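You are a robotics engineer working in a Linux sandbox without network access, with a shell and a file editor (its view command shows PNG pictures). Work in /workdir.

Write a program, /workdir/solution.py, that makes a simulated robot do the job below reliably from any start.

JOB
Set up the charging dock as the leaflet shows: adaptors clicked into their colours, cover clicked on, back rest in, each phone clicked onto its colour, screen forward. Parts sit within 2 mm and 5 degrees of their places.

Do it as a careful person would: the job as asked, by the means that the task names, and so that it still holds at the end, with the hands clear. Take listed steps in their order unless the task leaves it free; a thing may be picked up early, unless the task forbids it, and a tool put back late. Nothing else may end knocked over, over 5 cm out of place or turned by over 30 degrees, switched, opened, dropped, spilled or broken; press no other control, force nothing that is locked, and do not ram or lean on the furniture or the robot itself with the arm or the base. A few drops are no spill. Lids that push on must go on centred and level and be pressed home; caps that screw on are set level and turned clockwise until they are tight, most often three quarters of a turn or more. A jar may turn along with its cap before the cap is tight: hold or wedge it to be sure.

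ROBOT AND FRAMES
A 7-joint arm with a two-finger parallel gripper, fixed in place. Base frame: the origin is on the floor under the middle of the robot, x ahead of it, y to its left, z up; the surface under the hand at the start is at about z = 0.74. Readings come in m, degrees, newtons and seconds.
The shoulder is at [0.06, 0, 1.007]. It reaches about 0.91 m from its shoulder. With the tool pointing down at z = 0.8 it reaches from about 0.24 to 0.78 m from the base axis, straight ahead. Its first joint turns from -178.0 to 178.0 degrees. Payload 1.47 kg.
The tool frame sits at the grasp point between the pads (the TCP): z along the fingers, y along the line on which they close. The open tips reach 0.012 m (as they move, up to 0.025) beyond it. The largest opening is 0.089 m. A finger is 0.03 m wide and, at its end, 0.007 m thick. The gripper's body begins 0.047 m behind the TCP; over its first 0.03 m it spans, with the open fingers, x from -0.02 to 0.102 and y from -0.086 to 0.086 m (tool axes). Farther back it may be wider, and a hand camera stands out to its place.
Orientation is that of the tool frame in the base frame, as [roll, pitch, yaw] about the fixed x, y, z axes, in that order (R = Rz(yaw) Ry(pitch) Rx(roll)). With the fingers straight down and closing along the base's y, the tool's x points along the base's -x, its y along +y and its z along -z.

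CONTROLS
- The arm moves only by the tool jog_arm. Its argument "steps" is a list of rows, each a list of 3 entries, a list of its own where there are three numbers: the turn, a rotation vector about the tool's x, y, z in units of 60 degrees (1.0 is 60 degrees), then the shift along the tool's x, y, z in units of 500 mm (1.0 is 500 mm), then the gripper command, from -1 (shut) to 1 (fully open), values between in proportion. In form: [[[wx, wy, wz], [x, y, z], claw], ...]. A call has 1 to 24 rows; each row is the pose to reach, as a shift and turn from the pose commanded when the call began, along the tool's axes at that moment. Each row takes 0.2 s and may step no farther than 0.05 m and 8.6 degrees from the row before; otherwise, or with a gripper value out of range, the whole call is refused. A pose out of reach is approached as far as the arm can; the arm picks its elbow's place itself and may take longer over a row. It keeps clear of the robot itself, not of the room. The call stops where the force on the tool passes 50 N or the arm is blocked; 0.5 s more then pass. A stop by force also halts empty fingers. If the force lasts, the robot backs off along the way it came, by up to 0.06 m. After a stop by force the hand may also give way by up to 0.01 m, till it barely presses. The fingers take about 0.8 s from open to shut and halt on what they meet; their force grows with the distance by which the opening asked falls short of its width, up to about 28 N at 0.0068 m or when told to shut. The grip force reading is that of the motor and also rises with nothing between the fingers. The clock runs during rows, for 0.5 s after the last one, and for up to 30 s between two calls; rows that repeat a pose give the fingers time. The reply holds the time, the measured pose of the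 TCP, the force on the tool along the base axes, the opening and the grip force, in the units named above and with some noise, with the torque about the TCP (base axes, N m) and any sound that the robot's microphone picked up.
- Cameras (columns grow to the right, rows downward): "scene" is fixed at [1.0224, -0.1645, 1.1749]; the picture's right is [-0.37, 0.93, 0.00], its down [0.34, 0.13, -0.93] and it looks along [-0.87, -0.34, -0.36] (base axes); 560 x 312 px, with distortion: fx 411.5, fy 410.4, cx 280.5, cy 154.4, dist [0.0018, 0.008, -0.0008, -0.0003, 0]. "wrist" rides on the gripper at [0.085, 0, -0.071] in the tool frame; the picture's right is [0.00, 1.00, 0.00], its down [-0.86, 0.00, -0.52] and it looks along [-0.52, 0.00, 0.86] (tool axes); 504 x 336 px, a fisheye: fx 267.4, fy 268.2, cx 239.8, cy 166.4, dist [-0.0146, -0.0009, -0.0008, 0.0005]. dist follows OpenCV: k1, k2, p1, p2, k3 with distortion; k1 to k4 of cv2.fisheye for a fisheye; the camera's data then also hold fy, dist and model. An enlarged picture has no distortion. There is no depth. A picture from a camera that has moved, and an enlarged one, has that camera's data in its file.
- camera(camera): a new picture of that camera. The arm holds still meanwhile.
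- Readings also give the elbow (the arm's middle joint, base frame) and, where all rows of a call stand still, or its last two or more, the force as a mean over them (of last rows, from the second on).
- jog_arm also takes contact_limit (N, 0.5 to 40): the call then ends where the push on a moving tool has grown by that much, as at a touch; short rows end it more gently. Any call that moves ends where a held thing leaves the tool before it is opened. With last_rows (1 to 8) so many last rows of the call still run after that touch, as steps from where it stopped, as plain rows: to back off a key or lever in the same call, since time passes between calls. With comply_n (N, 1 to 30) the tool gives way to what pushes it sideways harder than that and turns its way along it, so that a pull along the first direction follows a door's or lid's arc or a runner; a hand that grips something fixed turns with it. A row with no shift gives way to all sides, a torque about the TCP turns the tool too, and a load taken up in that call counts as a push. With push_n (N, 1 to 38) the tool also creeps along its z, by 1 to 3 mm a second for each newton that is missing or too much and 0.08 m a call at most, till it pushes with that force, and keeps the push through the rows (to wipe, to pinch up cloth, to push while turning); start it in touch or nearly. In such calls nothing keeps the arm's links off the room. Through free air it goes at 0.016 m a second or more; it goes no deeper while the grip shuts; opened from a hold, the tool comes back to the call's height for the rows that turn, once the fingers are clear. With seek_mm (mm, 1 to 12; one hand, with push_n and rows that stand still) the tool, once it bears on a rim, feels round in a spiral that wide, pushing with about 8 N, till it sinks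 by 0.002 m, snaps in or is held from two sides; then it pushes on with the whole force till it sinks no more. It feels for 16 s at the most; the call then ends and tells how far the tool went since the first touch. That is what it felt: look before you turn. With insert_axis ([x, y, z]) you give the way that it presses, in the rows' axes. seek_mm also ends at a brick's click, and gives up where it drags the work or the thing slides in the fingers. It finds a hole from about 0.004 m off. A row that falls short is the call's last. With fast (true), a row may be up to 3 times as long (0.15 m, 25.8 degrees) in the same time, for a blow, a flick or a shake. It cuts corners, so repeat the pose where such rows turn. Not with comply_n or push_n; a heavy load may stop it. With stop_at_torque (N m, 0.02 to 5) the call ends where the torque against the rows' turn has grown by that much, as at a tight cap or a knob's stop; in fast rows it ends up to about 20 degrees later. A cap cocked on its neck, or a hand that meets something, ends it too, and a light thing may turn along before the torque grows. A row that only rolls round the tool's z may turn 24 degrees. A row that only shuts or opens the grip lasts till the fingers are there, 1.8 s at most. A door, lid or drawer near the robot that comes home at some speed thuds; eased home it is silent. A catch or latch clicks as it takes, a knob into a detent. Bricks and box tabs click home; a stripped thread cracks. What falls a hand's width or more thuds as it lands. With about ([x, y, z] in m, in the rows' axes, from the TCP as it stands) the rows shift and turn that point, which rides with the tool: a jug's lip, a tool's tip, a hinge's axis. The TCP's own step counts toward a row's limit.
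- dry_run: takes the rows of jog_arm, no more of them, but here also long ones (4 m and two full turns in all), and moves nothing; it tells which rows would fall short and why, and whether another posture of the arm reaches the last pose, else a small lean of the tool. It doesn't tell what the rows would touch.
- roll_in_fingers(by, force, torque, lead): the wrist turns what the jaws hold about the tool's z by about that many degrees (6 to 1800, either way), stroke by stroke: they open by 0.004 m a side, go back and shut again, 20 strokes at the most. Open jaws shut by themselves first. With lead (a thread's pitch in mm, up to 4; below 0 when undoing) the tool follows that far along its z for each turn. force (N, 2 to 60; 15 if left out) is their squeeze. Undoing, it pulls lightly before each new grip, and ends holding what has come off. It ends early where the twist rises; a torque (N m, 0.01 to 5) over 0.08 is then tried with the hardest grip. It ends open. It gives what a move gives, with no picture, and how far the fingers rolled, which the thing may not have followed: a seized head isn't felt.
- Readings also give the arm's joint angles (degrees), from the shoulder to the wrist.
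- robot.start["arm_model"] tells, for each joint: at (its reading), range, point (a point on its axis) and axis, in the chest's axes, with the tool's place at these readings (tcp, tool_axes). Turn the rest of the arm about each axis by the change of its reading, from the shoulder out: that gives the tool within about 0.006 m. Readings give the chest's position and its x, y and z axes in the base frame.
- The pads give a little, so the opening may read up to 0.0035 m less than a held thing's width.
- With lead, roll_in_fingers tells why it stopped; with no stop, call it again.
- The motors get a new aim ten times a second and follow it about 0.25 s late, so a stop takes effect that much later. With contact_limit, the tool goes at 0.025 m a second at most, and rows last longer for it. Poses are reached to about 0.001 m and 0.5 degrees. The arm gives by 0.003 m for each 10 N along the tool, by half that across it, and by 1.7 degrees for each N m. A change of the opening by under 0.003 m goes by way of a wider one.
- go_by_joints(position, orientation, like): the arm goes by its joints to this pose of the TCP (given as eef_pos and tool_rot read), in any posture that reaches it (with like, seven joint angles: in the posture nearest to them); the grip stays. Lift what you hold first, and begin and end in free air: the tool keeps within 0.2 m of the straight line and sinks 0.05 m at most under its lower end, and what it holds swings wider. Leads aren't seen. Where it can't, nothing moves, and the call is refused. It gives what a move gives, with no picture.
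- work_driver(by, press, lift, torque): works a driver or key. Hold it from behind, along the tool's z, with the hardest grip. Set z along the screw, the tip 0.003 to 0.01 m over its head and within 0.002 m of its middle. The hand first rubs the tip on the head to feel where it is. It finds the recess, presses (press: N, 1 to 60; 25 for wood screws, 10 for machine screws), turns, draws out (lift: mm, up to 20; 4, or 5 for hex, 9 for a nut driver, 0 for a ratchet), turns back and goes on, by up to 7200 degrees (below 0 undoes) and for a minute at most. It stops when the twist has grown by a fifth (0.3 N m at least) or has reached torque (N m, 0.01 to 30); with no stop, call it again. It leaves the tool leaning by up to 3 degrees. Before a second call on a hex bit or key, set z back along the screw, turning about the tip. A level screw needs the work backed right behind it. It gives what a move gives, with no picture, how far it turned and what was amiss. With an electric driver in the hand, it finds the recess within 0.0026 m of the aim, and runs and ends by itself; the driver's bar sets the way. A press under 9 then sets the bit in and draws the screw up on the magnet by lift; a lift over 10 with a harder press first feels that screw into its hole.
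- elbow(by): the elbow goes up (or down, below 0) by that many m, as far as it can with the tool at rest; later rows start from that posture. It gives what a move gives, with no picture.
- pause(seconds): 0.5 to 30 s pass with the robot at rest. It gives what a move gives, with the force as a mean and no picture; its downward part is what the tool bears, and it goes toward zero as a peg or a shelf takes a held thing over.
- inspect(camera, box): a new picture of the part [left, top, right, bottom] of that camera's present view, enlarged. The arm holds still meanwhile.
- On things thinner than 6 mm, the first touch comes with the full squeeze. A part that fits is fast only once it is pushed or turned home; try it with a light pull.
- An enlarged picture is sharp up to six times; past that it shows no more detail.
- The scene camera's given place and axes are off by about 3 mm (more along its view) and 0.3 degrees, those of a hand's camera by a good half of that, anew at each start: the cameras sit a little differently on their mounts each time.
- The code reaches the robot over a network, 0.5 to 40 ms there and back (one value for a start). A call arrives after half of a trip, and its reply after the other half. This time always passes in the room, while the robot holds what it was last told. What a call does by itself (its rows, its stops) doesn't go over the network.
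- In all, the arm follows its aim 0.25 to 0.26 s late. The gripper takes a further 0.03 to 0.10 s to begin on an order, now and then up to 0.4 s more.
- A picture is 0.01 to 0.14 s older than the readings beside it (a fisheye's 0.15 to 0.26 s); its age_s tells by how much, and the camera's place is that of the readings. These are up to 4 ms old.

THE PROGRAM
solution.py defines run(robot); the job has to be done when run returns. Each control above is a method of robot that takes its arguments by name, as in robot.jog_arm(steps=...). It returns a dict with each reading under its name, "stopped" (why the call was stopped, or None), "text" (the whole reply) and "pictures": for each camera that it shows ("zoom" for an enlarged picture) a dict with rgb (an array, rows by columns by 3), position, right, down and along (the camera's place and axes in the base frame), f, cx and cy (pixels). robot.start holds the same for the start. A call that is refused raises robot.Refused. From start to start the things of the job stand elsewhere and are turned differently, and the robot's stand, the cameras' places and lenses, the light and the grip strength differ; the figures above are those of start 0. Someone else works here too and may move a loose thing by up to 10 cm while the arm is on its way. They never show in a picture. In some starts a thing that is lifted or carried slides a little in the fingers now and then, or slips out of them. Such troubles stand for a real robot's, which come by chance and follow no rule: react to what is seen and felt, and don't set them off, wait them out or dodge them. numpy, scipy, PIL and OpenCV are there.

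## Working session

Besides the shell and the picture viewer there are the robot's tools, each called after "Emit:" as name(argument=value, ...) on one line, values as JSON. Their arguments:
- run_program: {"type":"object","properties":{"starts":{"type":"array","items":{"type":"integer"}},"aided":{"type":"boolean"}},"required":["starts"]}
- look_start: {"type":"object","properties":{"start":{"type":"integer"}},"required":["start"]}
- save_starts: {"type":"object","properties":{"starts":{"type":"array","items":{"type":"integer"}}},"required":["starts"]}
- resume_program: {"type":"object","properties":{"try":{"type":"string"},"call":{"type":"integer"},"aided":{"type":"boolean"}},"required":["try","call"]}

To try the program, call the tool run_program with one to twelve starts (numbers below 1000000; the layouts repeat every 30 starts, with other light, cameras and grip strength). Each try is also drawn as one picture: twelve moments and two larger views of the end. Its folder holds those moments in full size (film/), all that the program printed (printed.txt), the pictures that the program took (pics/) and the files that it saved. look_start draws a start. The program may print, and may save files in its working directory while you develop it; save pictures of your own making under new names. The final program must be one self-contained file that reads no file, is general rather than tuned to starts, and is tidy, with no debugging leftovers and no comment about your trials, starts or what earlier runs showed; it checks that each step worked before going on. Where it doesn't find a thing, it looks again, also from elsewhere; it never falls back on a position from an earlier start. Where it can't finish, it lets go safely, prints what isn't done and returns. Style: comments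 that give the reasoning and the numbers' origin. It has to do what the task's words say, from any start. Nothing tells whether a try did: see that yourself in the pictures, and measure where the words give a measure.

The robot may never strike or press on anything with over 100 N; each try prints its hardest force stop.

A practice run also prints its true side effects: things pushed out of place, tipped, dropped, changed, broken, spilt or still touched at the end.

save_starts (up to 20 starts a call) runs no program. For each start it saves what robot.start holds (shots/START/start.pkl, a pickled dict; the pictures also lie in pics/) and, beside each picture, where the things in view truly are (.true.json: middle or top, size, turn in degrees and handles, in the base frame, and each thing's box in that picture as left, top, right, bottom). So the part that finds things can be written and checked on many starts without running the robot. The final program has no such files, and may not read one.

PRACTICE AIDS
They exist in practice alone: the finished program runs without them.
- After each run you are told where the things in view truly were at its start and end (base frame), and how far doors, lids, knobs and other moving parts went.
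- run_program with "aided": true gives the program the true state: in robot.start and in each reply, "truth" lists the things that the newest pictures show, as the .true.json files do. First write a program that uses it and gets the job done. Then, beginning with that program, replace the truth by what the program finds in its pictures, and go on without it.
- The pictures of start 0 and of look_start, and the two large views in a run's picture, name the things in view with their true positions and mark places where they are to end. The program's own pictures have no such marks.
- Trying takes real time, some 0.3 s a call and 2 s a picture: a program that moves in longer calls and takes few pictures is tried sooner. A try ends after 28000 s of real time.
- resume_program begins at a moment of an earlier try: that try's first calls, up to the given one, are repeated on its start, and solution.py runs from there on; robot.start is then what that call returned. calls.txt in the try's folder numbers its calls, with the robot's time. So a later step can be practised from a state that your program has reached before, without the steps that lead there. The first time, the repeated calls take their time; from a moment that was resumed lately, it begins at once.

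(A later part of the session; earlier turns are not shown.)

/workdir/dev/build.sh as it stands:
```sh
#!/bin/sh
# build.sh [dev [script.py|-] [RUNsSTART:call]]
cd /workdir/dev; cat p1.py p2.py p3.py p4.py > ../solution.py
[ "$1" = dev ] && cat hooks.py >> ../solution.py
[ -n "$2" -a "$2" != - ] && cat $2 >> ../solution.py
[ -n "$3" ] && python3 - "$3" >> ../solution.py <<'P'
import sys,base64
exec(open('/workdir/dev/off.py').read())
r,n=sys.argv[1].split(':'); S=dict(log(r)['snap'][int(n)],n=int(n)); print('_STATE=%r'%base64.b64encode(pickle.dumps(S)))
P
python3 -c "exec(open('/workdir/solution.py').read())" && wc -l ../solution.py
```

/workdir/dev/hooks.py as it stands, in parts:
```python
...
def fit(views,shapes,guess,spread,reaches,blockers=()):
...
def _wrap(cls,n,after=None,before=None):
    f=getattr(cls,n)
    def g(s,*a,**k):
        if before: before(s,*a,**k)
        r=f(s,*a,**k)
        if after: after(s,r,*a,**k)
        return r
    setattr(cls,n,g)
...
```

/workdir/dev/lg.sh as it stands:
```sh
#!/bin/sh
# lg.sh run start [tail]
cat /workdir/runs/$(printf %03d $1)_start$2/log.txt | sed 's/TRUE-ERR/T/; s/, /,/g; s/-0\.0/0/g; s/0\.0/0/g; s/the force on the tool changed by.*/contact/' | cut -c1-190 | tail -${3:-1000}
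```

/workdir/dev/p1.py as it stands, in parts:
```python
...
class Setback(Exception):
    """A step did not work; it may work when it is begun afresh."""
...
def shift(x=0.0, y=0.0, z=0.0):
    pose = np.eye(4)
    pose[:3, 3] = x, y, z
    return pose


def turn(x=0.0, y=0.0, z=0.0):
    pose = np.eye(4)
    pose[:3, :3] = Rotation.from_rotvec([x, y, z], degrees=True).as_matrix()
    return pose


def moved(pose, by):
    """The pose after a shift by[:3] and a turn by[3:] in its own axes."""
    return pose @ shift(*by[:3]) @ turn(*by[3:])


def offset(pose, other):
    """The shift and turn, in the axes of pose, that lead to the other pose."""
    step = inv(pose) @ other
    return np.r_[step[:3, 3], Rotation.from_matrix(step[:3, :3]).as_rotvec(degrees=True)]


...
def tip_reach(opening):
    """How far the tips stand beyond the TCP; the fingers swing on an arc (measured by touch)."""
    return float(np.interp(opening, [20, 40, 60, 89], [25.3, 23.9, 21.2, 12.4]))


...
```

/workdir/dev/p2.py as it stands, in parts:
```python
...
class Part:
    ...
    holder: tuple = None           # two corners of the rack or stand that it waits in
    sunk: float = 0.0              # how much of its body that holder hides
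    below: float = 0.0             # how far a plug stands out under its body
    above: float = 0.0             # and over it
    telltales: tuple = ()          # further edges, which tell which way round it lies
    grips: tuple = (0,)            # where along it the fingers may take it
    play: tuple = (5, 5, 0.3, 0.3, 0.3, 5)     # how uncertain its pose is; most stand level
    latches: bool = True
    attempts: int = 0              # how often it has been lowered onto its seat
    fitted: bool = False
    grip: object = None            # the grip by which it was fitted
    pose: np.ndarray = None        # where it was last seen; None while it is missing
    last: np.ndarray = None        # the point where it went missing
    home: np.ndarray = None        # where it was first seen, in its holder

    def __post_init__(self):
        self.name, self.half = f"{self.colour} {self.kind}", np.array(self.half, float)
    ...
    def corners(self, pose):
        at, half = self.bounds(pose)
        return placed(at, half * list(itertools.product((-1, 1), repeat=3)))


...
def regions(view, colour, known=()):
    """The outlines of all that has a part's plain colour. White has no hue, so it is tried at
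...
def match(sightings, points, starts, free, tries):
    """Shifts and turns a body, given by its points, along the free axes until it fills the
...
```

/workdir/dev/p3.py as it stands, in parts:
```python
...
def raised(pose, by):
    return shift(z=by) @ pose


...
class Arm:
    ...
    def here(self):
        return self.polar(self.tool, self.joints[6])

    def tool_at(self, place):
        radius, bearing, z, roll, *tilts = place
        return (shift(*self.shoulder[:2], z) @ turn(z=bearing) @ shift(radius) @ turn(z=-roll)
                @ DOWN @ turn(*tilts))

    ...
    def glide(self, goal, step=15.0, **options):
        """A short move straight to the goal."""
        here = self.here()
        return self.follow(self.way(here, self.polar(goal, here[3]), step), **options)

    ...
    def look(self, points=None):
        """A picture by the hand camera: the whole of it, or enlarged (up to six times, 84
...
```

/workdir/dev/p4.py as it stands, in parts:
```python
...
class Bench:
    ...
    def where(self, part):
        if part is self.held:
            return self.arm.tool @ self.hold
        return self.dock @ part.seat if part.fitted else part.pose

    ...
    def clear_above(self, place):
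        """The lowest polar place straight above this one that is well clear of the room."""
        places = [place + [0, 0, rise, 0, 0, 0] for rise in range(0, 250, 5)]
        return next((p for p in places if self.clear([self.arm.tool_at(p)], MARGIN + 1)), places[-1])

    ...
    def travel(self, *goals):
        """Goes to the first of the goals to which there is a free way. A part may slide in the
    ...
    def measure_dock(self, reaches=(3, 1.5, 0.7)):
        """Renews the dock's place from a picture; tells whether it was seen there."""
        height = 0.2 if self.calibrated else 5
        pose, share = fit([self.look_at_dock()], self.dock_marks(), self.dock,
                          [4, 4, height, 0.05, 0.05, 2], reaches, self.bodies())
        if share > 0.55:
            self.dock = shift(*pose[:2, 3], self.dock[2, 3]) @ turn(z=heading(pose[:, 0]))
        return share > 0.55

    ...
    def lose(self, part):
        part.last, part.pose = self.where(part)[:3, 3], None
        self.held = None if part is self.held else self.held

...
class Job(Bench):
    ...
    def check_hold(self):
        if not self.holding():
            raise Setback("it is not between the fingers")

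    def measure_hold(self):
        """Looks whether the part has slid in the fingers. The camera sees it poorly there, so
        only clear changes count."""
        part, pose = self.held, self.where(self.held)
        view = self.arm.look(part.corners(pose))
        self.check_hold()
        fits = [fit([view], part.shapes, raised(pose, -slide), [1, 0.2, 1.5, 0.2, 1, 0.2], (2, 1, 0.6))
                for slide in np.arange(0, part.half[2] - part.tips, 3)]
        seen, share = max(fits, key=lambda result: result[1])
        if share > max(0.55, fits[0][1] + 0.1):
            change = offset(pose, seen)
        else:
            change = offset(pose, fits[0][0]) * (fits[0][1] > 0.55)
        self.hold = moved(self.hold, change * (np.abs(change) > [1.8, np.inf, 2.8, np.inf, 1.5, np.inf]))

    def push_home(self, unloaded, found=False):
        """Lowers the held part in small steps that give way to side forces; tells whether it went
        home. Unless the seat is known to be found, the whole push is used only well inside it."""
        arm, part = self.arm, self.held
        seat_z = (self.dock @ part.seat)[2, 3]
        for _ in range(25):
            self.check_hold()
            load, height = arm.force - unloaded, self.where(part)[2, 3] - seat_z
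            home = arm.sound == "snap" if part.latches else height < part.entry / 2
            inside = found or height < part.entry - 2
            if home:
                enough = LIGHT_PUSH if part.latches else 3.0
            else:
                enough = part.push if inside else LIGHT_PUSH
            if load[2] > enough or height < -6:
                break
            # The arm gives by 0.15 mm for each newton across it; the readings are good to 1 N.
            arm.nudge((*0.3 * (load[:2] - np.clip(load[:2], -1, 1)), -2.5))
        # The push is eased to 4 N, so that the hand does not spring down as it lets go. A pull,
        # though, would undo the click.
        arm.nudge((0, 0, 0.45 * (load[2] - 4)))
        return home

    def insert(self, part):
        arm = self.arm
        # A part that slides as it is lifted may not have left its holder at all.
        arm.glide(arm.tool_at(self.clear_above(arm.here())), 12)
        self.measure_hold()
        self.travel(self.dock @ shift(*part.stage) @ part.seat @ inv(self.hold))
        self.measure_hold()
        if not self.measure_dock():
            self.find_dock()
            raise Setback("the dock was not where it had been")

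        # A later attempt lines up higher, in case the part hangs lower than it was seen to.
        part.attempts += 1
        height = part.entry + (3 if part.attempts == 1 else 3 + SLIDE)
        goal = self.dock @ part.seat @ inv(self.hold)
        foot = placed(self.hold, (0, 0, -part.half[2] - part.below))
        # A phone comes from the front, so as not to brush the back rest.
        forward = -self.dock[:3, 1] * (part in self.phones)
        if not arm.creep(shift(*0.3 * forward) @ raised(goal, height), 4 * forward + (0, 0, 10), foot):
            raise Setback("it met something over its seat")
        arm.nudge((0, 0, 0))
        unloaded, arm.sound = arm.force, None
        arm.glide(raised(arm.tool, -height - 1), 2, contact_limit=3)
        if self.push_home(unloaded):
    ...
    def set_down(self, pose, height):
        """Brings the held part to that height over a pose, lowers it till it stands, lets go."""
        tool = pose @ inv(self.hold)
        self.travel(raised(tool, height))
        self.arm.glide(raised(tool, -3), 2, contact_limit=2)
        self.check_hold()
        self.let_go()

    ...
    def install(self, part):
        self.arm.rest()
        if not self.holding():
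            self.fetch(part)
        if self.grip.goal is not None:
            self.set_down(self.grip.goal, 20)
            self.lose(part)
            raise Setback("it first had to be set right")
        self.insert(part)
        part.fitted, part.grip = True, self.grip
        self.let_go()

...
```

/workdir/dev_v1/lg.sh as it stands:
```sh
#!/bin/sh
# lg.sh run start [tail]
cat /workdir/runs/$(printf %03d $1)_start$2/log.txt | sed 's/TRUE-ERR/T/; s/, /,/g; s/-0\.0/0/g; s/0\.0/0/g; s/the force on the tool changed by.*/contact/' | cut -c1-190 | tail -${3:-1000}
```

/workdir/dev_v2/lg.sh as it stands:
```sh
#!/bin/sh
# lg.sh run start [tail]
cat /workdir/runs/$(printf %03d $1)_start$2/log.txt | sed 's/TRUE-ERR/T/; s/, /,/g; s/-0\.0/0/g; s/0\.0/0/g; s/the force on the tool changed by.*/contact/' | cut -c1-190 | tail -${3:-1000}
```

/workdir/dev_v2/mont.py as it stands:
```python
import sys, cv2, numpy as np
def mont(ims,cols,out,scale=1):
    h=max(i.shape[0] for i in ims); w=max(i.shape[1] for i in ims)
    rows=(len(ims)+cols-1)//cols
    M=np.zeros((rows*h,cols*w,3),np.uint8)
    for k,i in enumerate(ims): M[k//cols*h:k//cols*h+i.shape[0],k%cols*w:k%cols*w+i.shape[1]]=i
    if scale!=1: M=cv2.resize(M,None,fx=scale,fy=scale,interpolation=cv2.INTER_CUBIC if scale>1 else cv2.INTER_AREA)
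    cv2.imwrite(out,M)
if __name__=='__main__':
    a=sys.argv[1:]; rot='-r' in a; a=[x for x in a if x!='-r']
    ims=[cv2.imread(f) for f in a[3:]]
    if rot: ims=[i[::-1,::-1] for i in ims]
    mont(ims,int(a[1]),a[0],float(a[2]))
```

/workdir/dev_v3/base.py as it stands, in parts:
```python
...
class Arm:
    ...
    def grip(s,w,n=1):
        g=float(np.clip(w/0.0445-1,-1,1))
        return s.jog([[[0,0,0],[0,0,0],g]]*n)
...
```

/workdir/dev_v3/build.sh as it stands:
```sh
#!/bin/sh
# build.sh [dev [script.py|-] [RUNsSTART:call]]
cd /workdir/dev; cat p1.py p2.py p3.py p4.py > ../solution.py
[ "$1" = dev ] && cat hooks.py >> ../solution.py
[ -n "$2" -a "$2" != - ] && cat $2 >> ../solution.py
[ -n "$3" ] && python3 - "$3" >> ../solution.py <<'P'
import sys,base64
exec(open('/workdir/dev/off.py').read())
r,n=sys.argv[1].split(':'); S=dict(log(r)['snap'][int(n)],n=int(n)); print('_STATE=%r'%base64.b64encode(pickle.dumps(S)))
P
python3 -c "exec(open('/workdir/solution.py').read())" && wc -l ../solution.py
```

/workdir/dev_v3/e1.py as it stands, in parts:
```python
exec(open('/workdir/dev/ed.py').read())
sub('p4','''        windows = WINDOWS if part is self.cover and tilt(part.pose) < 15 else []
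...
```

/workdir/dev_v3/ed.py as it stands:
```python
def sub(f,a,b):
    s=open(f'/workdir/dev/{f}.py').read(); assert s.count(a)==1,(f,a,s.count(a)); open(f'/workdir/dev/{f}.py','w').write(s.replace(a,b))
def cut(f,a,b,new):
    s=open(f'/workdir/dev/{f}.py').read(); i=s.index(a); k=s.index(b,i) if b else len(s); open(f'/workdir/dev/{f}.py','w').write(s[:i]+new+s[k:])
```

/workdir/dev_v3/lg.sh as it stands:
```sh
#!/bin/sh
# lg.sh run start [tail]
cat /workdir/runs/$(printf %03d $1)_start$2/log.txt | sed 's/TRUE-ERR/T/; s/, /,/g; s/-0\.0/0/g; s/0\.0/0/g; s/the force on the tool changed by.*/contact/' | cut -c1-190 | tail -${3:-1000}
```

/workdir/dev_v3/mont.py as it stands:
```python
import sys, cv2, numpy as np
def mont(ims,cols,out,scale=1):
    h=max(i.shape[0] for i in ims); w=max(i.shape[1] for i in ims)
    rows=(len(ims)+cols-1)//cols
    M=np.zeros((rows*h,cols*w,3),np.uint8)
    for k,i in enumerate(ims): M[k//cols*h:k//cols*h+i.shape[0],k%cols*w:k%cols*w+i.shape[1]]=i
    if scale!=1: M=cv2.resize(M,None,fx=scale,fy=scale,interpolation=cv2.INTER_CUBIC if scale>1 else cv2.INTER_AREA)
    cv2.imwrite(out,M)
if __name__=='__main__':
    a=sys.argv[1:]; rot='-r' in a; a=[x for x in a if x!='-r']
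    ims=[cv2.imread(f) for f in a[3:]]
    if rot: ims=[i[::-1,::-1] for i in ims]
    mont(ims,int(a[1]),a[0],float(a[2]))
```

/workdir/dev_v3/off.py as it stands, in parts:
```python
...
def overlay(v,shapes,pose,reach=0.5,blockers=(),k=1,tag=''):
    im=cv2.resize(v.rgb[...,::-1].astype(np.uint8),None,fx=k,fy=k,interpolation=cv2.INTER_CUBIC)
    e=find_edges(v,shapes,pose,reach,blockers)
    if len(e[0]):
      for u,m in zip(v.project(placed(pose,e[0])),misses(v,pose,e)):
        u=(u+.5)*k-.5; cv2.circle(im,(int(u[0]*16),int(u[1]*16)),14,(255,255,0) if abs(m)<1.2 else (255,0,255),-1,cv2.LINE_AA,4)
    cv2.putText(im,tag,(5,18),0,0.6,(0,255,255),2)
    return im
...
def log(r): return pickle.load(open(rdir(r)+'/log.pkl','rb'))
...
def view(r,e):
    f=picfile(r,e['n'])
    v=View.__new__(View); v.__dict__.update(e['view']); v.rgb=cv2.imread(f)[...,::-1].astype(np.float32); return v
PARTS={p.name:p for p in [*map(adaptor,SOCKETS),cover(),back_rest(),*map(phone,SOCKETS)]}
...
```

```bash
cd /workdir; cat dev/hooks.py; cat dev/off.py; cat dev/t8.py; cat dev/ed.py; cat dev/sh.sh
```

```text
# ============================ development hooks (not in the final file)
import pickle, time, traceback, sys, base64, copy
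np.set_printoptions(precision=1, suppress=True, linewidth=170, legacy='1.25')
_T={}; _LOG=[]; _J=[None]; _N=[0]; _t0=time.time(); _LOOKS=[]; _SNAP={}; _LOC=[]; _STATE=None; _SCRIPT=None; _FAKE={}; _POPS=0
def _tt(name):
    for n,t in _T.items():
        if all(w in n for w in name.replace('dark cover','cover').split()) and not (name=='dock' and ('cover' in n or 'leaf' in n)): return t
def _tp(name):
    t=_tt(name)
    if t is None: return None,None
    P=shift(*np.multiply(t['centre'],1000.))@turn(z=t['yaw'])
    if 'adaptor' in name and t['tilt']<10: P=P@shift(z=3)
    if name=='dock': P=P@shift(z=12)
    return P,t['tilt']
def _vs(name,pose):
    P,tl=_tp(name)
    if P is None or pose is None: return ''
    if tl>10:
        c=placed(pose,(0,0,-3 if 'adaptor' in name else 0))
        return f'TRUE-ERR {(_J[0].board[:3,:3].T@(c-P[:3,3])).round(1).tolist()} tilt {tl} vs {tilt(pose):.0f}'
    return f'TRUE-ERR {offset(P,pose).round(1).tolist()} tilt {tl}'
def _loc(pose):
    b=_J[0].board
    return None if pose is None or b is None else offset(b,pose).round(1).tolist()
def _snap():
    j=_J[0]
    if j is None: return
    a=j.arm
    return dict(latched=a.latched,mount=a.mount,claw=a.claw,lens={k:v for k,v in a.lens.items() if k!='rgb'},dock=j.dock,board=j.board,calibrated=j.calibrated,hold=j.hold,
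        held=j.held and j.held.name,grip=j.grip and dict(j.grip.__dict__),
        parts={p.name:dict(fitted=p.fitted,pose=p.pose,home=p.home,last=p.last,attempts=p.attempts,grip=p.grip and dict(p.grip.__dict__)) for p in j.parts})
class _Robot:
    def __init__(s,r): s.r=r; s.start=dict(r.start); s.Refused=r.Refused; s.truth(r.start)
    def truth(s,rep):
        for t in rep.get('truth') or []: _T[t['name']]=t
    def __getattr__(s,n):
        f=getattr(s.r,n)
        def g(**k):
            _SNAP[_N[0]]=_snap()
            try: rep=f(**k)
            except s.Refused as e: _N[0]+=1; print(f'    [{_N[0]}] REFUSED',n,str(e)[:100]); raise
            _N[0]+=1; s.truth(rep)
            if k.get('camera')=='scene': _LOOKS.append(dict(n=_N[0],view={'fisheye':False},board=None,truth={}))
            ex=[l for l in rep['text'].split('\n') if l.startswith(('heard','stopped')) or 'out of reach' in l or 'seek' in l or 'left' in l]
            if n=='go_by_joints': print(f'    [{_N[0]}] untwist',_Robot.last['joint angles'] if hasattr(_Robot,'last') else '','->',rep['joint angles'])
            if ex: print(f'    [{_N[0]}]',*[e[:110] for e in ex])
            if 'elbow' in rep: _Robot.last=rep
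            if 'left the tool' in rep['text'] and _J[0].held:
                j=_J[0]; p=j.held; print('SLIP',p.name,'from',_loc(p.pose)[:2],'hand at',_loc(toolof(rep)@j.hold)[:3],'call',_N[0]); _peek(p)
            return rep
        return g
def _peek(p):
    if _T:
        _J[0].arm.call('camera',camera='scene'); print('   now at',_loc(_tp(p.name)[0]),_tp(p.name)[1])
_fit=fit
def fit(views,shapes,guess,spread,reaches,blockers=()):
    pose,share=_fit(views,shapes,guess,spread,reaches,blockers)
    name=next((p.name for p in _J[0].parts if p.shapes is shapes or p.shapes[0] is shapes[0]),'dock'); v=views[-1]
    who=sys._getframe(1).f_code.co_name
    if who=='<genexpr>': _LOC[-1]['fits'].append((pose,share)); return pose,share
    if who not in ('measure_hold','<listcomp>'): print(f'  [{_N[0]}] {who} {name} share {share:.2f} d',offset(guess,pose).round(1).tolist(),_vs(name,pose))
    meta={k:x for k,x in v.__dict__.items() if k!='rgb'}
    _LOG.append(dict(n=_N[0],who=who,name=name,view=meta,guess=guess,pose=pose,share=share,spread=spread,reaches=reaches,blockers=list(blockers),true=_tp(name),nshapes=len(shapes)))
    return pose,share
_attitude=attitude
def attitude(part,sightings,centre,blockers):
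    t0=time.process_time()
    _LOC.append(dict(n=_N[0],name=part.name,ns=[v.n for v,_ in sightings],outlines=[o for _,o in sightings],centre=centre,blockers=blockers,fits=[],true=_tt(part.name)))
    pose=_LOC[-1]['pose']=_attitude(part,sightings,centre,blockers)
    print(f'[{_N[0]}] LOCATED {part.name} views',_LOC[-1]['ns'],_loc(pose),'shares',sorted((round(float(f[1]),2) for f in _LOC[-1]['fits']),reverse=True)[:4],_vs(part.name,pose),f'{time.process_time()-t0:.0f}s')
    return pose
def _wrap(cls,n,after=None,before=None):
    f=getattr(cls,n)
    def g(s,*a,**k):
        if before: before(s,*a,**k)
        r=f(s,*a,**k)
        if after: after(s,r,*a,**k)
        return r
    setattr(cls,n,g)
_wrap(Job,'__init__',lambda s,r,*a:_J.__setitem__(0,s))
def _lk(s,v,*a): v.n=_N[0]; _V[0]=v; _LOOKS.append(dict(n=_N[0],view={k:x for k,x in v.__dict__.items() if k!='rgb'},board=_J[0].board,truth=dict(_T)))
_V=[None]; _wrap(Arm,'look',_lk)
_wrap(Job,'calibrate',lambda s,r:print(f'[{_N[0]}] calibrated',offset(inv(toolof0(s))@View(s.arm.lens).given,s.arm.mount).round(2).tolist(),_vs('dock',s.dock)))
def toolof0(s): return toolof(s.arm.robot.start)
def toolof(st):
    T=shift(*np.multiply(st['eef_pos'],1000)); T[:3,:3]=Rotation.from_euler('xyz',st['tool_rot'],degrees=True).as_matrix(); return T
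def _gr(s,p,g):
    t=s.where(p)@g.tool
    print(f'[{_N[0]}] PICK {p.name}',_loc(s.where(p)),'tips',placed(g.tool,(0,0,tip_reach(g.width))).round(0).tolist(),'w',g.width,g.opening,'polar',s.arm.polar(t).round(0).tolist(),*(('goal',_loc(g.goal),s.arm.polar(g.goal@g.tool).round(0).tolist()) if g.goal is not None else ()))
_wrap(Job,'grasp',before=_gr)
_wrap(Job,'insert',before=lambda s,p:print(f'[{_N[0]}] PLACE {p.name} w {s.arm.opening:.1f}'))
_wrap(Job,'set_down',before=lambda s,*a:print(f'[{_N[0]}] SETDOWN w {s.arm.opening:.1f}'))
def _ends(s,r,*a,**k):
    L=_Robot.last; p=s.arm.here()
    if abs(p[3]-s.arm.joints[6])>40 or abs(s.arm.joints[2])>30: print(f'    [{_N[0]}] posture',L['joint angles'],L['elbow'],p.round(0).tolist())
_wrap(Job,'travel',_ends)
def _nud(s,r,by):
    j=_J[0]
    if j.held: print(f'    [{_N[0]}] nudge',np.round(by,1).tolist(),'off',offset(j.dock@j.held.seat,j.where(j.held)).round(1).tolist(),'F',(j.dock[:3,:3].T@s.force).round(1).tolist())
_wrap(Arm,'nudge',_nud)
_wrap(Arm,'creep',lambda s,r,g,st,p:print(f'    [{_N[0]}] creep',r,(_J[0].dock[:3,:3].T@(placed(s.tool,p)-placed(g,p))).round(1).tolist(),offset(g,s.tool)[3:].round(1).tolist()))
_H=[None]
def _mh(s,r):
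    p=s.held; es=[e for e in _LOG if e['n']==_N[0]]; old=s.arm.tool@_H[0]; b=max(es,key=lambda e:e['share'])
    print(f'  [{_N[0]}] hold {p.name}',[int(100*e['share']) for e in es],'best',offset(old,b['pose']).round(1).tolist(),'used',offset(_H[0],s.hold).round(1).tolist(),_vs(p.name,s.where(p)))
    if norm(offset(_H[0],s.hold))>0.1: print('slide',p.name,offset(_H[0],s.hold).round(1).tolist(),_vs(p.name,s.where(p)))
_wrap(Job,'measure_hold',_mh,lambda s:_H.__setitem__(0,s.hold))
_wrap(Job,'lean_of_rest',lambda s,r:print(f'[{_N[0]}] lean {r:.1f}',_vs('back rest',s.dock@s.back_rest.seat)) or print(f'lean {r:.1f}'))
def _fs(s,r,ps):
    if ps:
        v=_V[0]
        print(f'[{_N[0]}] screens',[(round(float(np.median(strength(v.sample(v.project(placed(p.pose,[(x,-5.3,z) for x in (-16,0,16) for z in (0,12,24,36)]))),p.colour))),2),round(_loc(p.pose)[5])) for p in ps])
_wrap(Job,'find_screens',_fs)
_follow=Arm.follow
def _fake_follow(s,tools,**o):
    """_FAKE[name] = mm carried across before the fingers let it fall."""
    j=_J[0]; p=j.held
    if p and p.name in _FAKE and not o:
        far=[k for k,t in enumerate(tools) if norm((t@j.hold-p.pose)[:2,3])>_FAKE[p.name]]
        if far:
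            k=max(far[0]-1,0); del _FAKE[p.name]
            if k>1: _follow(s,tools[:k-1])
            rest=list(tools[max(k-1,0):k+3]); steps=np.round([offset(s.tool,t) for t in rest],4)
            s.note(s.call('jog_arm',steps=[[(d[3:]/60).tolist(),(d[:3]/500).tolist(),2*(j.grip.width+6)/89-1 if i else -1] for i,d in enumerate(steps)]))
            print('FAKE',p.name,'hand at',_loc(s.tool@j.hold)[:3],'call',_N[0]); s.jog([raised(s.tool,15)]); s.open_to(0); _peek(p); s.stopped=True
            return False
    return _follow(s,tools,**o)
Arm.follow=_fake_follow
def _resume(robot):
    S=pickle.loads(base64.b64decode(_STATE)); _N[0]=S['n']
    robot.start.update(robot.pause(seconds=0.5)); robot.start['chest position']=[0,0,1.007]
    robot.start['pictures']={'wrist':dict(S['lens'],rgb=np.zeros((336,504,3)))}
    j=Job(Arm(robot)); j.arm.mount,j.arm.claw=S['mount'],S['claw']
    j.dock,j.board,j.calibrated,j.hold=S['dock'],S['board'],S['calibrated'],S['hold']; j.grip=S['grip'] and Grip(**S['grip'])
    for p in j.parts:
        p.__dict__.update(S['parts'][p.name]); p.grip=p.grip and Grip(**p.grip)
        if p.name==S['held']: j.held=p
    j.arm.latched=S.get('latched',sum(p.fitted and p.latches for p in j.parts))
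    return j
def _rest_of_job(j):
    j.arm.latched-=_POPS; j.calibrate=lambda:None; sv=j.survey; j.survey=lambda w:None if len(w)>1 else sv(w)
    j.work(); j.withdraw()
_run=run
def run(robot):
    out=sys.stdout; sys.stdout=open('log.txt','w',buffering=1); robot=_Robot(robot)
    try:
        if _STATE: (_SCRIPT or _rest_of_job)(_resume(robot))
        elif _SCRIPT:
            j=Job(Arm(robot)); j.persist('dock',j.calibrate); j.persist('survey',j.survey,j.parts); _SCRIPT(j)
        else: _run(robot)
    except Exception: traceback.print_exc(file=sys.stdout)
    finally:
        _SNAP[_N[0]]=_snap()
        pickle.dump(dict(fits=_LOG,looks=_LOOKS,snap=_SNAP,loc=_LOC),open('log.pkl','wb')); print('calls',_N[0],'real',round(time.time()-_t0))
        sys.stdout.close(); sys.stdout=out; print(*[l for l in open('log.txt') if l[0] not in ' [' or 'now at' in l][-12:],sep='')
import sys,pickle,glob,json,time; sys.path.insert(0,'/workdir/dev')
exec(''.join(open(f'/workdir/dev/p{i}.py').read() for i in (1,2,3,4)))
from mont import mont
np.set_printoptions(precision=2,suppress=True,linewidth=170,legacy='1.25')
def toolof(p,rot):
    T=shift(*np.multiply(p,1000)); T[:3,:3]=Rotation.from_euler('xyz',rot,degrees=True).as_matrix(); return T
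def overlay(v,shapes,pose,reach=0.5,blockers=(),k=1,tag=''):
    im=cv2.resize(v.rgb[...,::-1].astype(np.uint8),None,fx=k,fy=k,interpolation=cv2.INTER_CUBIC)
    e=find_edges(v,shapes,pose,reach,blockers)
    if len(e[0]):
      for u,m in zip(v.project(placed(pose,e[0])),misses(v,pose,e)):
        u=(u+.5)*k-.5; cv2.circle(im,(int(u[0]*16),int(u[1]*16)),14,(255,255,0) if abs(m)<1.2 else (255,0,255),-1,cv2.LINE_AA,4)
    cv2.putText(im,tag,(5,18),0,0.6,(0,255,255),2)
    return im
def rdir(r):
    r=str(r).split('s'); return glob.glob(f'/workdir/runs/{int(r[0]):03d}_start'+(r[1] if r[1:] else '*'))[0]
import functools
@functools.cache
def log(r): return pickle.load(open(rdir(r)+'/log.pkl','rb'))
def picfile(r,n):
    fs=sorted((x for x in glob.glob(rdir(r)+'/pics/*.png') if '/000_' not in x),key=lambda x:int(x.split('/')[-1].split('_')[0]))
    ns=[l['n'] for l in log(r)['looks']]; return fs[len(fs)-len(ns):][ns.index(int(n))]
def view(r,e):
    f=picfile(r,e['n'])
    v=View.__new__(View); v.__dict__.update(e['view']); v.rgb=cv2.imread(f)[...,::-1].astype(np.float32); return v
PARTS={p.name:p for p in [*map(adaptor,SOCKETS),cover(),back_rest(),*map(phone,SOCKETS)]}
def shapes_of(e): return PARTS[e['name']].shapes if e['name']!='dock' else (DOCK_LABELS+DOCK_PATCHES[6-e['nshapes']:])
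def tpose(T,name):
    for n,t in T.items():
        if all(w in n for w in name.split()) and not (name=='dock' and ('cover' in n or 'leaf' in n)):
            P=shift(*np.multiply(t['centre'],1000.))@turn(z=t['yaw'])
            return P@shift(z=3 if 'adaptor' in n else 12 if name=='dock' else 0)
class Fake(Arm):
    def __init__(s,st):
        s.note(st); s.shoulder=np.multiply(st['chest position'],1000)+[60,0,0]; s.lens=st['pictures']['wrist']; s.mount=inv(s.tool)@View(s.lens).given; s.legs=0
    def follow(s,tools,**o):
        for t in tools:
            st=offset(s.tool,t); assert norm(st[:3])<50 and norm(st[3:])<8.6,st
            s.tool=t; s.joints[6]=s.polar(t,s.joints[6])[3]
        s.legs+=1; s.near=min(getattr(s,'near',999),s.polar(s.tool)[0]); return True
    def untwist(s): pass
    def open_to(s,o): s.opening=o
def job(r,n):
    import copy
    S=copy.deepcopy(log(r)['snap'][n]); j=Job(Fake(pickle.load(open(f'/workdir/shots/{int(r.split("s")[1])%30}/start.pkl','rb')))); j.arm.mount=S['mount']
    j.dock,j.board,j.calibrated,j.hold=S['dock'],S['board'],S['calibrated'],S['hold']; j.grip=S['grip'] and Grip(**S['grip'])
    for p in j.parts:
        p.__dict__.update(S['parts'][p.name]); p.grip=p.grip and Grip(**p.grip)
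        if p.name==S['held']: j.held=p
    return j
def views_of(r,ns):
    L={l['n']:l for l in log(r)['looks']}; return [view(r,L[n]) for n in ns]
exec(open('/workdir/dev/off.py').read())
import collections
S=collections.defaultdict(list)
for s in (15,16,17,18,19,20,21,22,23,24,27):
    L=log(f'51s{s}'); by=collections.defaultdict(list)
    for e in L['fits']:
        if e['who'] in ('measure_hold','<listcomp>'): by[e['n'],e['name']].append(e['share'])
    last=None
    for (n,name),sh in by.items():
        S[PARTS[name].kind,'stage' if last==name else 'lift'].append(int(100*max(sh))); last=name if last!=name else None
for k,v in S.items(): print(k,sorted(v))
ims=[]
for r,n in (('51s26',354),('51s18',403),('51s18',407)):
    e=next(e for e in log(r)['fits'] if e['n']==n); ims.append(overlay(view(r,e),shapes_of(e),e['guess'],1))
mont(ims,4,'/workdir/dev/a.png',0.8)
def sub(f,a,b):
    s=open(f'/workdir/dev/{f}.py').read(); assert s.count(a)==1,(f,a,s.count(a)); open(f'/workdir/dev/{f}.py','w').write(s.replace(a,b))
def cut(f,a,b,new):
    s=open(f'/workdir/dev/{f}.py').read(); i=s.index(a); k=s.index(b,i) if b else len(s); open(f'/workdir/dev/{f}.py','w').write(s[:i]+new+s[k:])
#!/bin/sh
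sh /workdir/dev/lg.sh $1 $2 | grep -v "nudge\|measure_dock\|creep True\|untwist\|posture\|^ *File\|~~\|\^^\|stopped in row .*: contact" | sed 's/\.0\b//g' | cut -c1-175 | tail -${3:-70}
```

```bash
cd /workdir; sh dev/lg.sh 051 26 | sed -n '1,400p' | grep -n "" | sed -n '60,130p' | cut -c1-220; ls runs | tail -15
```

```text
048_start6
049_start6
050_start6
051_start15
051_start16
051_start17
051_start18
051_start19
051_start20
051_start21
051_start22
051_start23
051_start24
051_start26
051_start27cat: /workdir/runs/041_start26/log.txt: No such file or directory
```

```bash
cd /workdir; cat dev/lg.sh; grep -n "" runs/051_start26/log.txt | grep -A14 "PICK green phone" | cut -c1-230 | head -50; echo; grep -A30 "PICK white back" runs/051_start18/log.txt | cut -c1-230 | head -50; sed -n '345,360p' runs/051_start26/calls.txt | cut -c1-200
```

```text
#!/bin/sh
# lg.sh run start [tail]
cat /workdir/runs/$(printf %03d $1)_start$2/log.txt | sed 's/TRUE-ERR/T/; s/, /,/g; s/-0\.0/0/g; s/0\.0/0/g; s/the force on the tool changed by.*/contact/' | cut -c1-190 | tail -${3:-1000}
124:[335] PICK green phone [196.0, -87.0, 40.0, 0.1, 0.0, -0.0] tips [0.0, 0.0, 19.0] w 10.6 26.6 polar [463.0, 13.0, 856.0, -77.0, -0.0, 0.0]
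125:  [341] measure green phone share 0.93 d [-0.7, -1.7, 0.0, -0.1, 0.0, 0.0] TRUE-ERR [0.4, 0.0, -0.3, 0.0, 0.0, 0.3] tilt 0
126:    [350] creep True [-0.5, 0.3, 1.0] [0.2, -0.0, 0.1]
127:[351] PLACE green phone w 10.8
128:  [354] hold green phone [0, 0, 0, 0, 0, 0, 0, 21, 0, 25, 29, 33, 33, 27] best [0.0, 0.0, -33.7, 0.0, 0.1, 0.0] used [0.0, 0.0, -0.0, 0.0, -0.0, 0.0] TRUE-ERR [-13.1, 0.9, 33.6] tilt 20 vs 0
129:    [355] stopped in row 2: the force on the tool changed by as much as was asked; the commanded pose now lies on the ro
130:green phone, attempt 1: the arm was stopped on its way
131:[356] PLACE green phone w 10.8
132:  [359] hold green phone [0, 0, 4, 0, 4, 0, 4, 24, 23, 0, 9, 9, 25, 20] best [-0.2, -0.1, -35.6, 0.1, 0.1, -0.0] used [0.0, 0.0, -0.0, 0.0, -0.0, 0.0] TRUE-ERR [-13.3, -3.8, 33.5] tilt 20 vs 0
133:    [363] heard: pop
134:    [364] stopped in row 2: the force on the tool changed by as much as was asked; the commanded pose now lies on the ro
135:green phone, attempt 2: the arm was stopped on its way
136:[365] PLACE green phone w 10.6
137:  [368] hold green phone [0, 0, 0, 0, 0, 4, 25, 26, 28, 5, 4, 0, 10, 35] best [0.1, -0.2, -39.4, -0.1, 0.2, -0.0] used [0.0, 0.0, -0.0, 0.0, -0.0, 0.0] TRUE-ERR [-13.5, -0.9, 34.2] tilt 21 vs 0
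138:    [370] stopped in row 2: the force on the tool changed by as much as was asked; the commanded pose now lies on the ro

[385] PICK white back rest [0.1, 97.8, 12.0, 0.1, -0.1, -0.0] tips [-32.0, 0.0, -4.0] w 4.0 20.0 polar [683.0, -71.0, 805.0, -71.0, -0.0, -0.0]
  [392] measure white back rest share 1.00 d [-0.9, 0.0, -0.0, 0.0, 0.0, 0.1] TRUE-ERR [-0.0, -0.1, 0.2, 0.1, -0.1, -0.2] tilt 0
    [399] creep True [0.6, -0.0, 0.5] [0.0, 0.2, -0.0]
[400] PLACE white back rest w 4.0
  [403] hold white back rest [90, 88, 0, 0, 0, 0, 0, 0, 0, 0, 0, 0, 0, 0] best [-0.1, -0.5, -0.4, 0.1, 0.0, -0.2] used [0.0, 0.0, -0.0, 0.0, 0.0, 0.0] TRUE-ERR [-0.2, 0.5, -0.4, -0.3, -0.1, -0.2] tilt 0
  [407] hold white back rest [0, 0, 0, 0, 0, 0, 0, 0, 0, 0, 0, 0, 0, 0] best [-0.0, -0.3, -0.1, 0.2, 0.5, -0.1] used [0.0, 0.0, -0.0, 0.0, 0.0, 0.0] TRUE-ERR [0.4, 0.0, 3.5, 0.1, -0.0, -0.2] tilt 3
  [408] measure_dock dock share 1.00 d [0.0, 0.3, -0.0, 0.0, 0.0, 0.0] TRUE-ERR [-0.0, -0.2, 0.1, 0.0, 0.0, -0.2] tilt 0
    [413] creep True [-0.5, 0.3, -0.8] [-0.2, -0.2, -0.2]
    [414] nudge [0, 0, 0] off [-0.4, 0.0, 14.2, 0.2, -0.2, 0.2] F [-0.6, 0.8, 0.0]
    [415] stopped in row 4: the force on the tool changed by as much as was asked; the commanded pose now lies on the ro
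    [416] nudge [0.0, 0.0, -2.5] off [-0.2, 0.1, 11.7, 0.3, -0.8, 0.2] F [-1.4, 0.6, 1.5]
    [417] nudge [0.0, 0.0, -2.5] off [-0.3, 0.5, 10.2, 0.2, -0.8, 0.1] F [-0.7, 0.2, 3.1]
    [418] nudge [0.0, 0.0, -2.5] off [-0.3, 0.4, 9.8, 0.3, -0.7, -0.0] F [-0.4, -0.0, 5.0]
    [419] nudge [0.0, 0.0, -2.5] off [-0.4, 0.3, 9.3, 0.1, -0.7, -0.0] F [0.7, -2.8, 10.1]
    [420] nudge [0.0, 0.0, 2.7] off [-0.2, 0.1, 9.1, 0.2, -0.7, 0.1] F [-0.4, -1.0, 6.6]
white back rest, attempt 1: it did not go home
[421] PLACE white back rest w 4.0
  [424] hold white back rest [0, 0, 0, 0, 0, 0, 0, 0, 0, 0, 0, 0, 14, 0] best [-0.2, -0.5, -35.8, -0.0, 0.1, 0.1] used [0.0, 0.0, -0.0, 0.0, 0.0, 0.0] TRUE-ERR [-0.3, 0.4, 4.8, 0.1, -0.0, -0.5] tilt 3
  [429] hold white back rest [0, 0, 0, 0, 0, 0, 0, 0, 0, 0, 0, 0, 0, 0] best [0.1, -0.2, -0.1, 0.2, 0.3, -0.1] used [0.0, 0.0, -0.0, 0.0, 0.0, 0.0] TRUE-ERR [-0.4, -0.1, 4.3, 0.0, 0.1, -0.0] tilt 3
  [430] measure_dock dock share 1.00 d [-0.1, -0.3, -0.0, 0.0, 0.0, -0.1] TRUE-ERR [-0.2, -0.4, 0.1, 0.0, 0.0, -0.2] tilt 0
    [435] creep True [0.1, -0.1, 0.2] [0.0, -0.0, -0.2]
    [436] nudge [0, 0, 0] off [-0.0, -0.2, 27.4, -0.0, 0.1, 0.2] F [0.1, 0.0, -0.6]
    [437] stopped in row 13: the force on the tool changed by as much as was asked; the commanded pose now lies on the r
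    [438] nudge [0.0, 0.0, -2.5] off [0.1, 0.2, 9.4, 0.3, -0.6, 0.2] F [-0.7, 1.4, 2.7]
    [439] nudge [0.0, -0.1, -2.5] off [0.4, 0.6, 9.1, 0.2, -0.7, 0.1] F [1.2, -1.2, 7.5]
    [440] nudge [-0.0, 0.1, -2.5] off [0.5, 0.5, 8.7, 0.1, -0.6, 0.1] F [1.6, -3.0, 9.5]
    [441] nudge [0.0, 0.0, 2.7] off [0.2, 0.2, 6.4, 0.2, -0.7, 0.2] F [-0.3, 0.4, 4.2]
    [442] stopped in row 2: it sank and bears again, or is held from two sides; the commanded pose is now the measured o
    [444] nudge [0.0, 0.0, 0.4] off [-0.6, 0.3, 2.0, 0.0, 0.5, -0.1] F [0.8, -0.2, 2.9]
[447] PICK blue phone [232.2, -8.8, 40.0, 0.5, -0.0, 0.7] tips [0.0, 0.0, 19.0] w 10.6 26.6 polar [539.0, -95.0, 856.0, -95.0, -0.0, -0.0]
  [451] measure blue phone share 0.94 d [-0.2, -0.1, -0.0, -0.2, -0.0, -0.5] TRUE-ERR [0.2, -0.1, 0.1, 0.3, -0.0, -0.1] tilt 0
345 401.6 s jog_arm
346 402.3 s jog_arm
347 403.1 s jog_arm
348 403.8 s jog_arm
349 404.5 s jog_arm
350 405.2 s jog_arm
351 406.3 s jog_arm
352 407.7 s jog_arm
353 408.8 s pause
354 408.8 s inspect
355 410.8 s jog_arm
356 411.9 s pause
357 412.8 s jog_arm
358 413.9 s pause
359 413.9 s inspect
360 417.1 s jog_arm
```

```bash
cd /workdir; cat > dev/t9.py <<'E'
exec(open('/workdir/dev/off.py').read())
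ims=[]
for r,n in (('51s26',354),('51s26',359),('51s18',407),('51s18',429)):
    e=next(e for e in log(r)['fits'] if e['n']==n); v=view(r,e); p=PARTS[e['name']]; pose=e['guess']
    pivot=v.tool@shift(z=tip_reach(2*p.half[1])-10)
    t0=time.time(); res=[]
    for slide in np.arange(0,p.half[2]-p.tips,3):
        for sw in np.arange(-30,31,3):
            g=pivot@turn(y=sw)@inv(pivot)@raised(pose,-slide)
            q,s=fit([v],p.shapes,g,[1.5,0.2,1.5,0.2,1.5,0.2],(2,1,0.6)); res.append((s,slide,sw,q))
    res.sort(key=lambda x:-x[0]); print(r,n,e['name'],round(time.time()-t0,1),'s true',offset(pose,e['true'][0]).round(1),e['true'][1])
    for s,sl,sw,q in res[:6]: print('   %.2f'%s,sl,sw,offset(pose,q).round(1))
    ims.append(overlay(v,p.shapes,res[0][3],1))
mont(ims,4,'/workdir/dev/a.png',0.8)
E
python3 dev/t9.py
```

```text
51s26 354 green phone 8.1 s true [ 13.5  -0.8 -33.    0.1  -0.1  -0.2] 20
   0.51 39.0 -27 [ 32.1   0.  -30.8   0.1 -26.2   0. ]
   0.49 33.0 -27 [ 28.9   0.  -27.7   0.  -27.3   0. ]
   0.48 39.0 -30 [ 34.9   0.  -29.7   0.1 -30.    0. ]
   0.47 33.0 -24 [ 26.3   0.  -28.4   0.  -23.8   0. ]
   0.47 33.0 -18 [ 21.    0.  -29.5   0.  -16.9   0. ]
   0.47 36.0 -27 [ 30.5   0.  -29.1   0.  -26.8   0. ]
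51s26 359 green phone 8.7 s true [ 13.2   3.7 -33.8  -0.3  -0.    0.8] 20
   0.51 33.0 -24 [ 25.3   0.  -28.7  -0.1 -24.8  -0. ]
   0.51 33.0 -21 [ 22.5   0.  -29.4  -0.1 -21.1  -0. ]
   0.47 36.0 -18 [ 21.5  -0.  -31.5  -0.1 -17.2  -0. ]
   0.44 33.0 -18 [ 20.   -0.  -29.9  -0.1 -17.8  -0. ]
   0.44 36.0 -21 [ 24.1  -0.  -31.   -0.1 -20.5  -0. ]
   0.43 36.0 -27 [ 29.7   0.  -29.4  -0.2 -27.9  -0. ]
51s18 407 white back rest 9.0 s true [-0.5 -0.  -3.8 -0.1  0.   0.2] 3
   0.94 6.0 0 [-0.4 -0.3 -5.6  0.2  2.3 -0.1]
   0.93 3.0 3 [-0.2 -0.3 -4.7  0.2  3.4 -0.1]
   0.86 0.0 3 [-0.2 -0.3 -2.7  0.2  3.  -0.1]
   0.86 3.0 0 [-0.4 -0.3 -3.1  0.2  2.1 -0.1]
   0.81 9.0 0 [-0.6 -0.2 -8.6  0.2  1.8 -0.1]
   0.65 6.0 12 [ -3.4  -0.1 -12.5   0.1  10.4   0.1]
51s18 429 white back rest 8.9 s true [ 0.3  0.  -4.5  0.   0.   0. ] 3
   0.92 3.0 3 [-0.2 -0.4 -4.9  0.2  3.3 -0.1]
   0.90 6.0 0 [-0.5 -0.3 -5.8  0.2  2.3 -0.1]
   0.85 0.0 3 [-0.3 -0.4 -2.9  0.2  3.  -0.1]
   0.83 9.0 0 [-0.6 -0.3 -8.7  0.2  1.9 -0.1]
   0.63 12.0 12 [ -3.7  -0.1 -17.3   0.1  11.3   0.1]
   0.62 9.0 12 [ -3.7  -0.1 -15.    0.1  10.8   0.1]
```

View /workdir/dev/a.png

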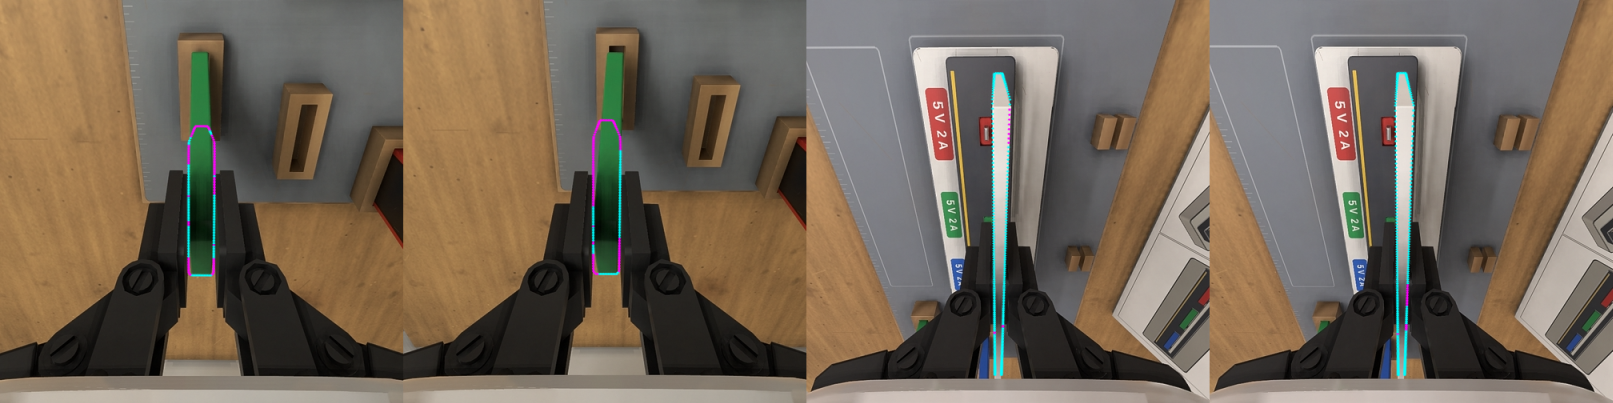

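```bash
cd /workdir; cat > dev/t9.py <<'E'
exec(open('/workdir/dev/off.py').read())
ims=[]
for r,n in (('51s26',354),('51s26',359)):
    e=next(e for e in log(r)['fits'] if e['n']==n); v=view(r,e); p=PARTS[e['name']]; pose=e['guess']
    print('true',offset(pose,e['true'][0]).round(1),e['true'][1])
    for sg in (1,-1):
        g=moved(pose,np.r_[offset(pose,e['true'][0])[:3]*[1,0,1],0,sg*20,0])
        q,s=fit([v],p.shapes,g,[3,0.2,3,0.2,3,0.2],(3,2,1,0.6)); print(sg,s,offset(pose,q).round(1))
        ims.append(overlay(v,p.shapes,q,1))
    t0=time.time()
    for o in regions(v,p.colour):
        starts=[moved(pose,[x,0,-z,0,a,0]) for x in (-15,0,15) for z in (0,15,30) for a in (-20,0,20)]
        err,q=match([(v,o)],p.shapes[0].points,starts,[0,2,4],5)
        q2,s=fit([v],p.shapes,q,[3,0.2,3,0.2,3,0.2],(3,2,1,0.6)); print('  blob',round(err,3),offset(pose,q).round(1),s,offset(pose,q2).round(1),round(time.time()-t0,1))
mont(ims,4,'/workdir/dev/a.png',0.8)
E
python3 dev/t9.py; ls runs/051_start26 runs/051_start26/film
```

```text
true [ 13.5  -0.8 -33.    0.1  -0.1  -0.2] 20
1 0.624113475177305 [ 14.3  -0.2 -32.9  -0.2  19.9   0.2]
-1 0.0 [ 15.1  -0.  -34.5   0.  -18.6   0. ]
  blob 0.007 [  7.3   0.  -29.4  -0.   10.   -0. ] 0.4 [  8.9  -0.2 -30.   -0.   12.3   0.1] 0.1
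true [ 13.2   3.7 -33.8  -0.3  -0.    0.8] 20
1 0.21223021582733814 [ 13.3   0.1 -34.1  -0.1  20.1  -0. ]
-1 0.05 [ 13.7   0.1 -33.9  -0.1 -20.5  -0.1]
  blob 0.024 [ -6.1   0.  -20.3   0.   -1.2  -0. ] 0.08992805755395683 [ -4.5  -0.  -20.8   0.1   0.1  -0. ] 0.1
runs/051_start26:
calls.txt
film
film.png
log.pkl
log.txt
pics
printed.txt
solution.py

runs/051_start26/film:
00_0s.png
01_21s.png
02_48s.png
03_73s.png
04_96s.png
05_126s.png
06_169s.png
07_214s.png
08_277s.png
09_346s.png
10_453s.png
11_546s.png
```

View /workdir/dev/a.png

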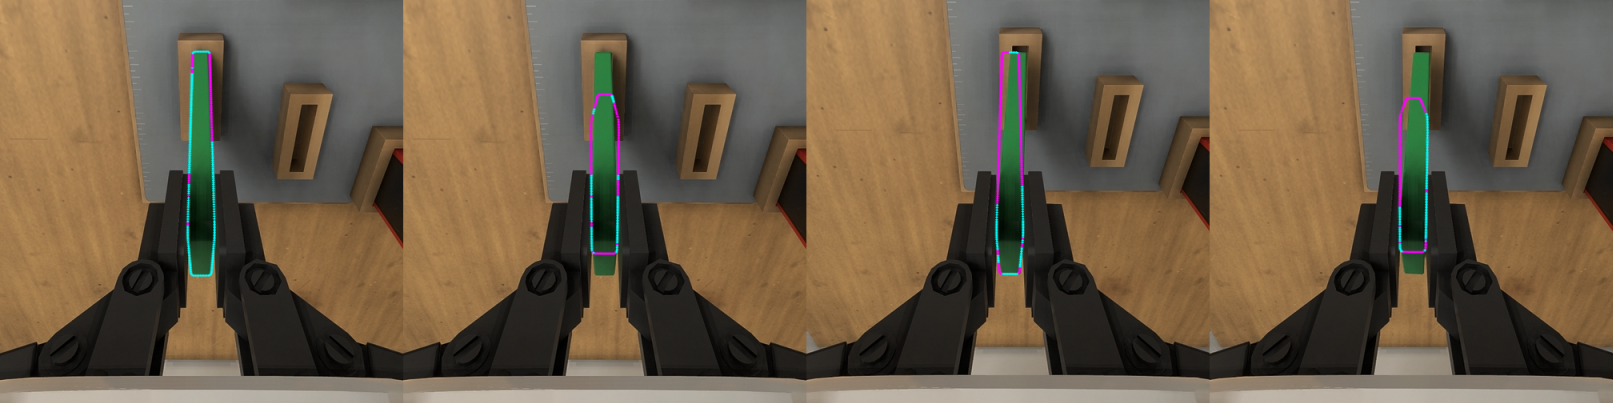

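```bash
cd /workdir; rm -rf dev_v4; mkdir dev_v4; cp dev/p?.py dev/hooks.py dev_v4/
cat > /tmp/e.py <<'E'
exec(open('/workdir/dev/ed.py').read())
cut('p4','    def measure_hold(self):','    def push_home(','''    def measure_hold(self):
        """Looks whether the part has slid in the fingers; tells how well it was made out. The
        camera sees it edge-on there, so only clear changes count."""
        part, pose = self.held, self.where(self.held)
        pads = self.arm.tool @ shift(z=tip_reach(self.grip.width) - 10)
        view = self.arm.look(part.corners(pose))
        self.check_hold()

        def fits(swings):
            return [fit([view], part.shapes, raised(pads @ turn(y=swing) @ inv(pads) @ pose, -slide),
                        [1, 0.2, 1.5, 0.2, 1, 0.2], (2, 1, 0.6))
                    for swing in swings for slide in np.arange(0, part.half[2] - part.tips, 3)]

        unmoved, *slid = fits([0])
        seen, share = max([unmoved] + [result for result in slid if result[1] > unmoved[1] + 0.1],
                          key=lambda result: result[1])
        # A long part that is held off its middle may also have swung about the pads.
        if share < 0.55 and part in (self.cover, self.back_rest):
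            seen, share = max(fits(range(-18, 19, 3)), key=lambda result: result[1])
        if share >= 0.55:
            change = offset(pose, seen)
            self.hold = moved(self.hold, change * (np.abs(change) > [1.8, np.inf, 2.8, np.inf, 1.5, np.inf]))
        return share

''')
sub('p4','''    def insert(self, part):
        arm = self.arm
        # A part that slides as it is lifted may not have left its holder at all.
        arm.glide(arm.tool_at(self.clear_above(arm.here())), 12)
        self.measure_hold()
        self.travel(''','''    def lift(self, part):
        """Lifts the held part clear and checks the hold. A phone that slides meanwhile may catch
        on its stand and hang askew; it is put back to be gripped afresh. So is a part that keeps
        missing its seat, except the back rest, which would topple if it missed its holder."""
        self.arm.glide(self.arm.tool_at(self.clear_above(self.arm.here())), 12)
        askew = self.measure_hold() < 0.45 and part in self.phones and part.attempts < 3
        if askew or part.attempts % 4 == 0 and part is not self.back_rest:
            self.set_down(part.pose, self.where(part)[2, 3] - part.pose[2, 3])
            self.lose(part)
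            raise Setback("it was not held well")

    def insert(self, part):
        arm = self.arm
        self.travel(''')
sub('p4','''        part.attempts += 1
        height =''','''        height =''')
sub('p4','''        self.insert(part)
        part.fitted''','''        part.attempts += 1
        self.lift(part)
        self.insert(part)
        part.fitted''')
sub('p2','# how often it has been lowered onto its seat','# how often it has set out for its seat')
sub('hooks',"_wrap(Job,'insert',before","_wrap(Job,'lift',before")
sub('hooks',"""print(f'  [{_N[0]}] hold {p.name}',[int(100*e['share']) for e in es],""","""print(f'  [{_N[0]}] hold {p.name} {r:.2f} of {len(es)}',[int(100*e['share']) for e in es[:14]],""")
sub('hooks',"if who not in ('measure_hold','<listcomp>')","if who not in ('measure_hold','<listcomp>','fits')")
E
python3 /tmp/e.py; sh dev/build.sh dev - 51s26:352
```

```text
1694 ../solution.py
```

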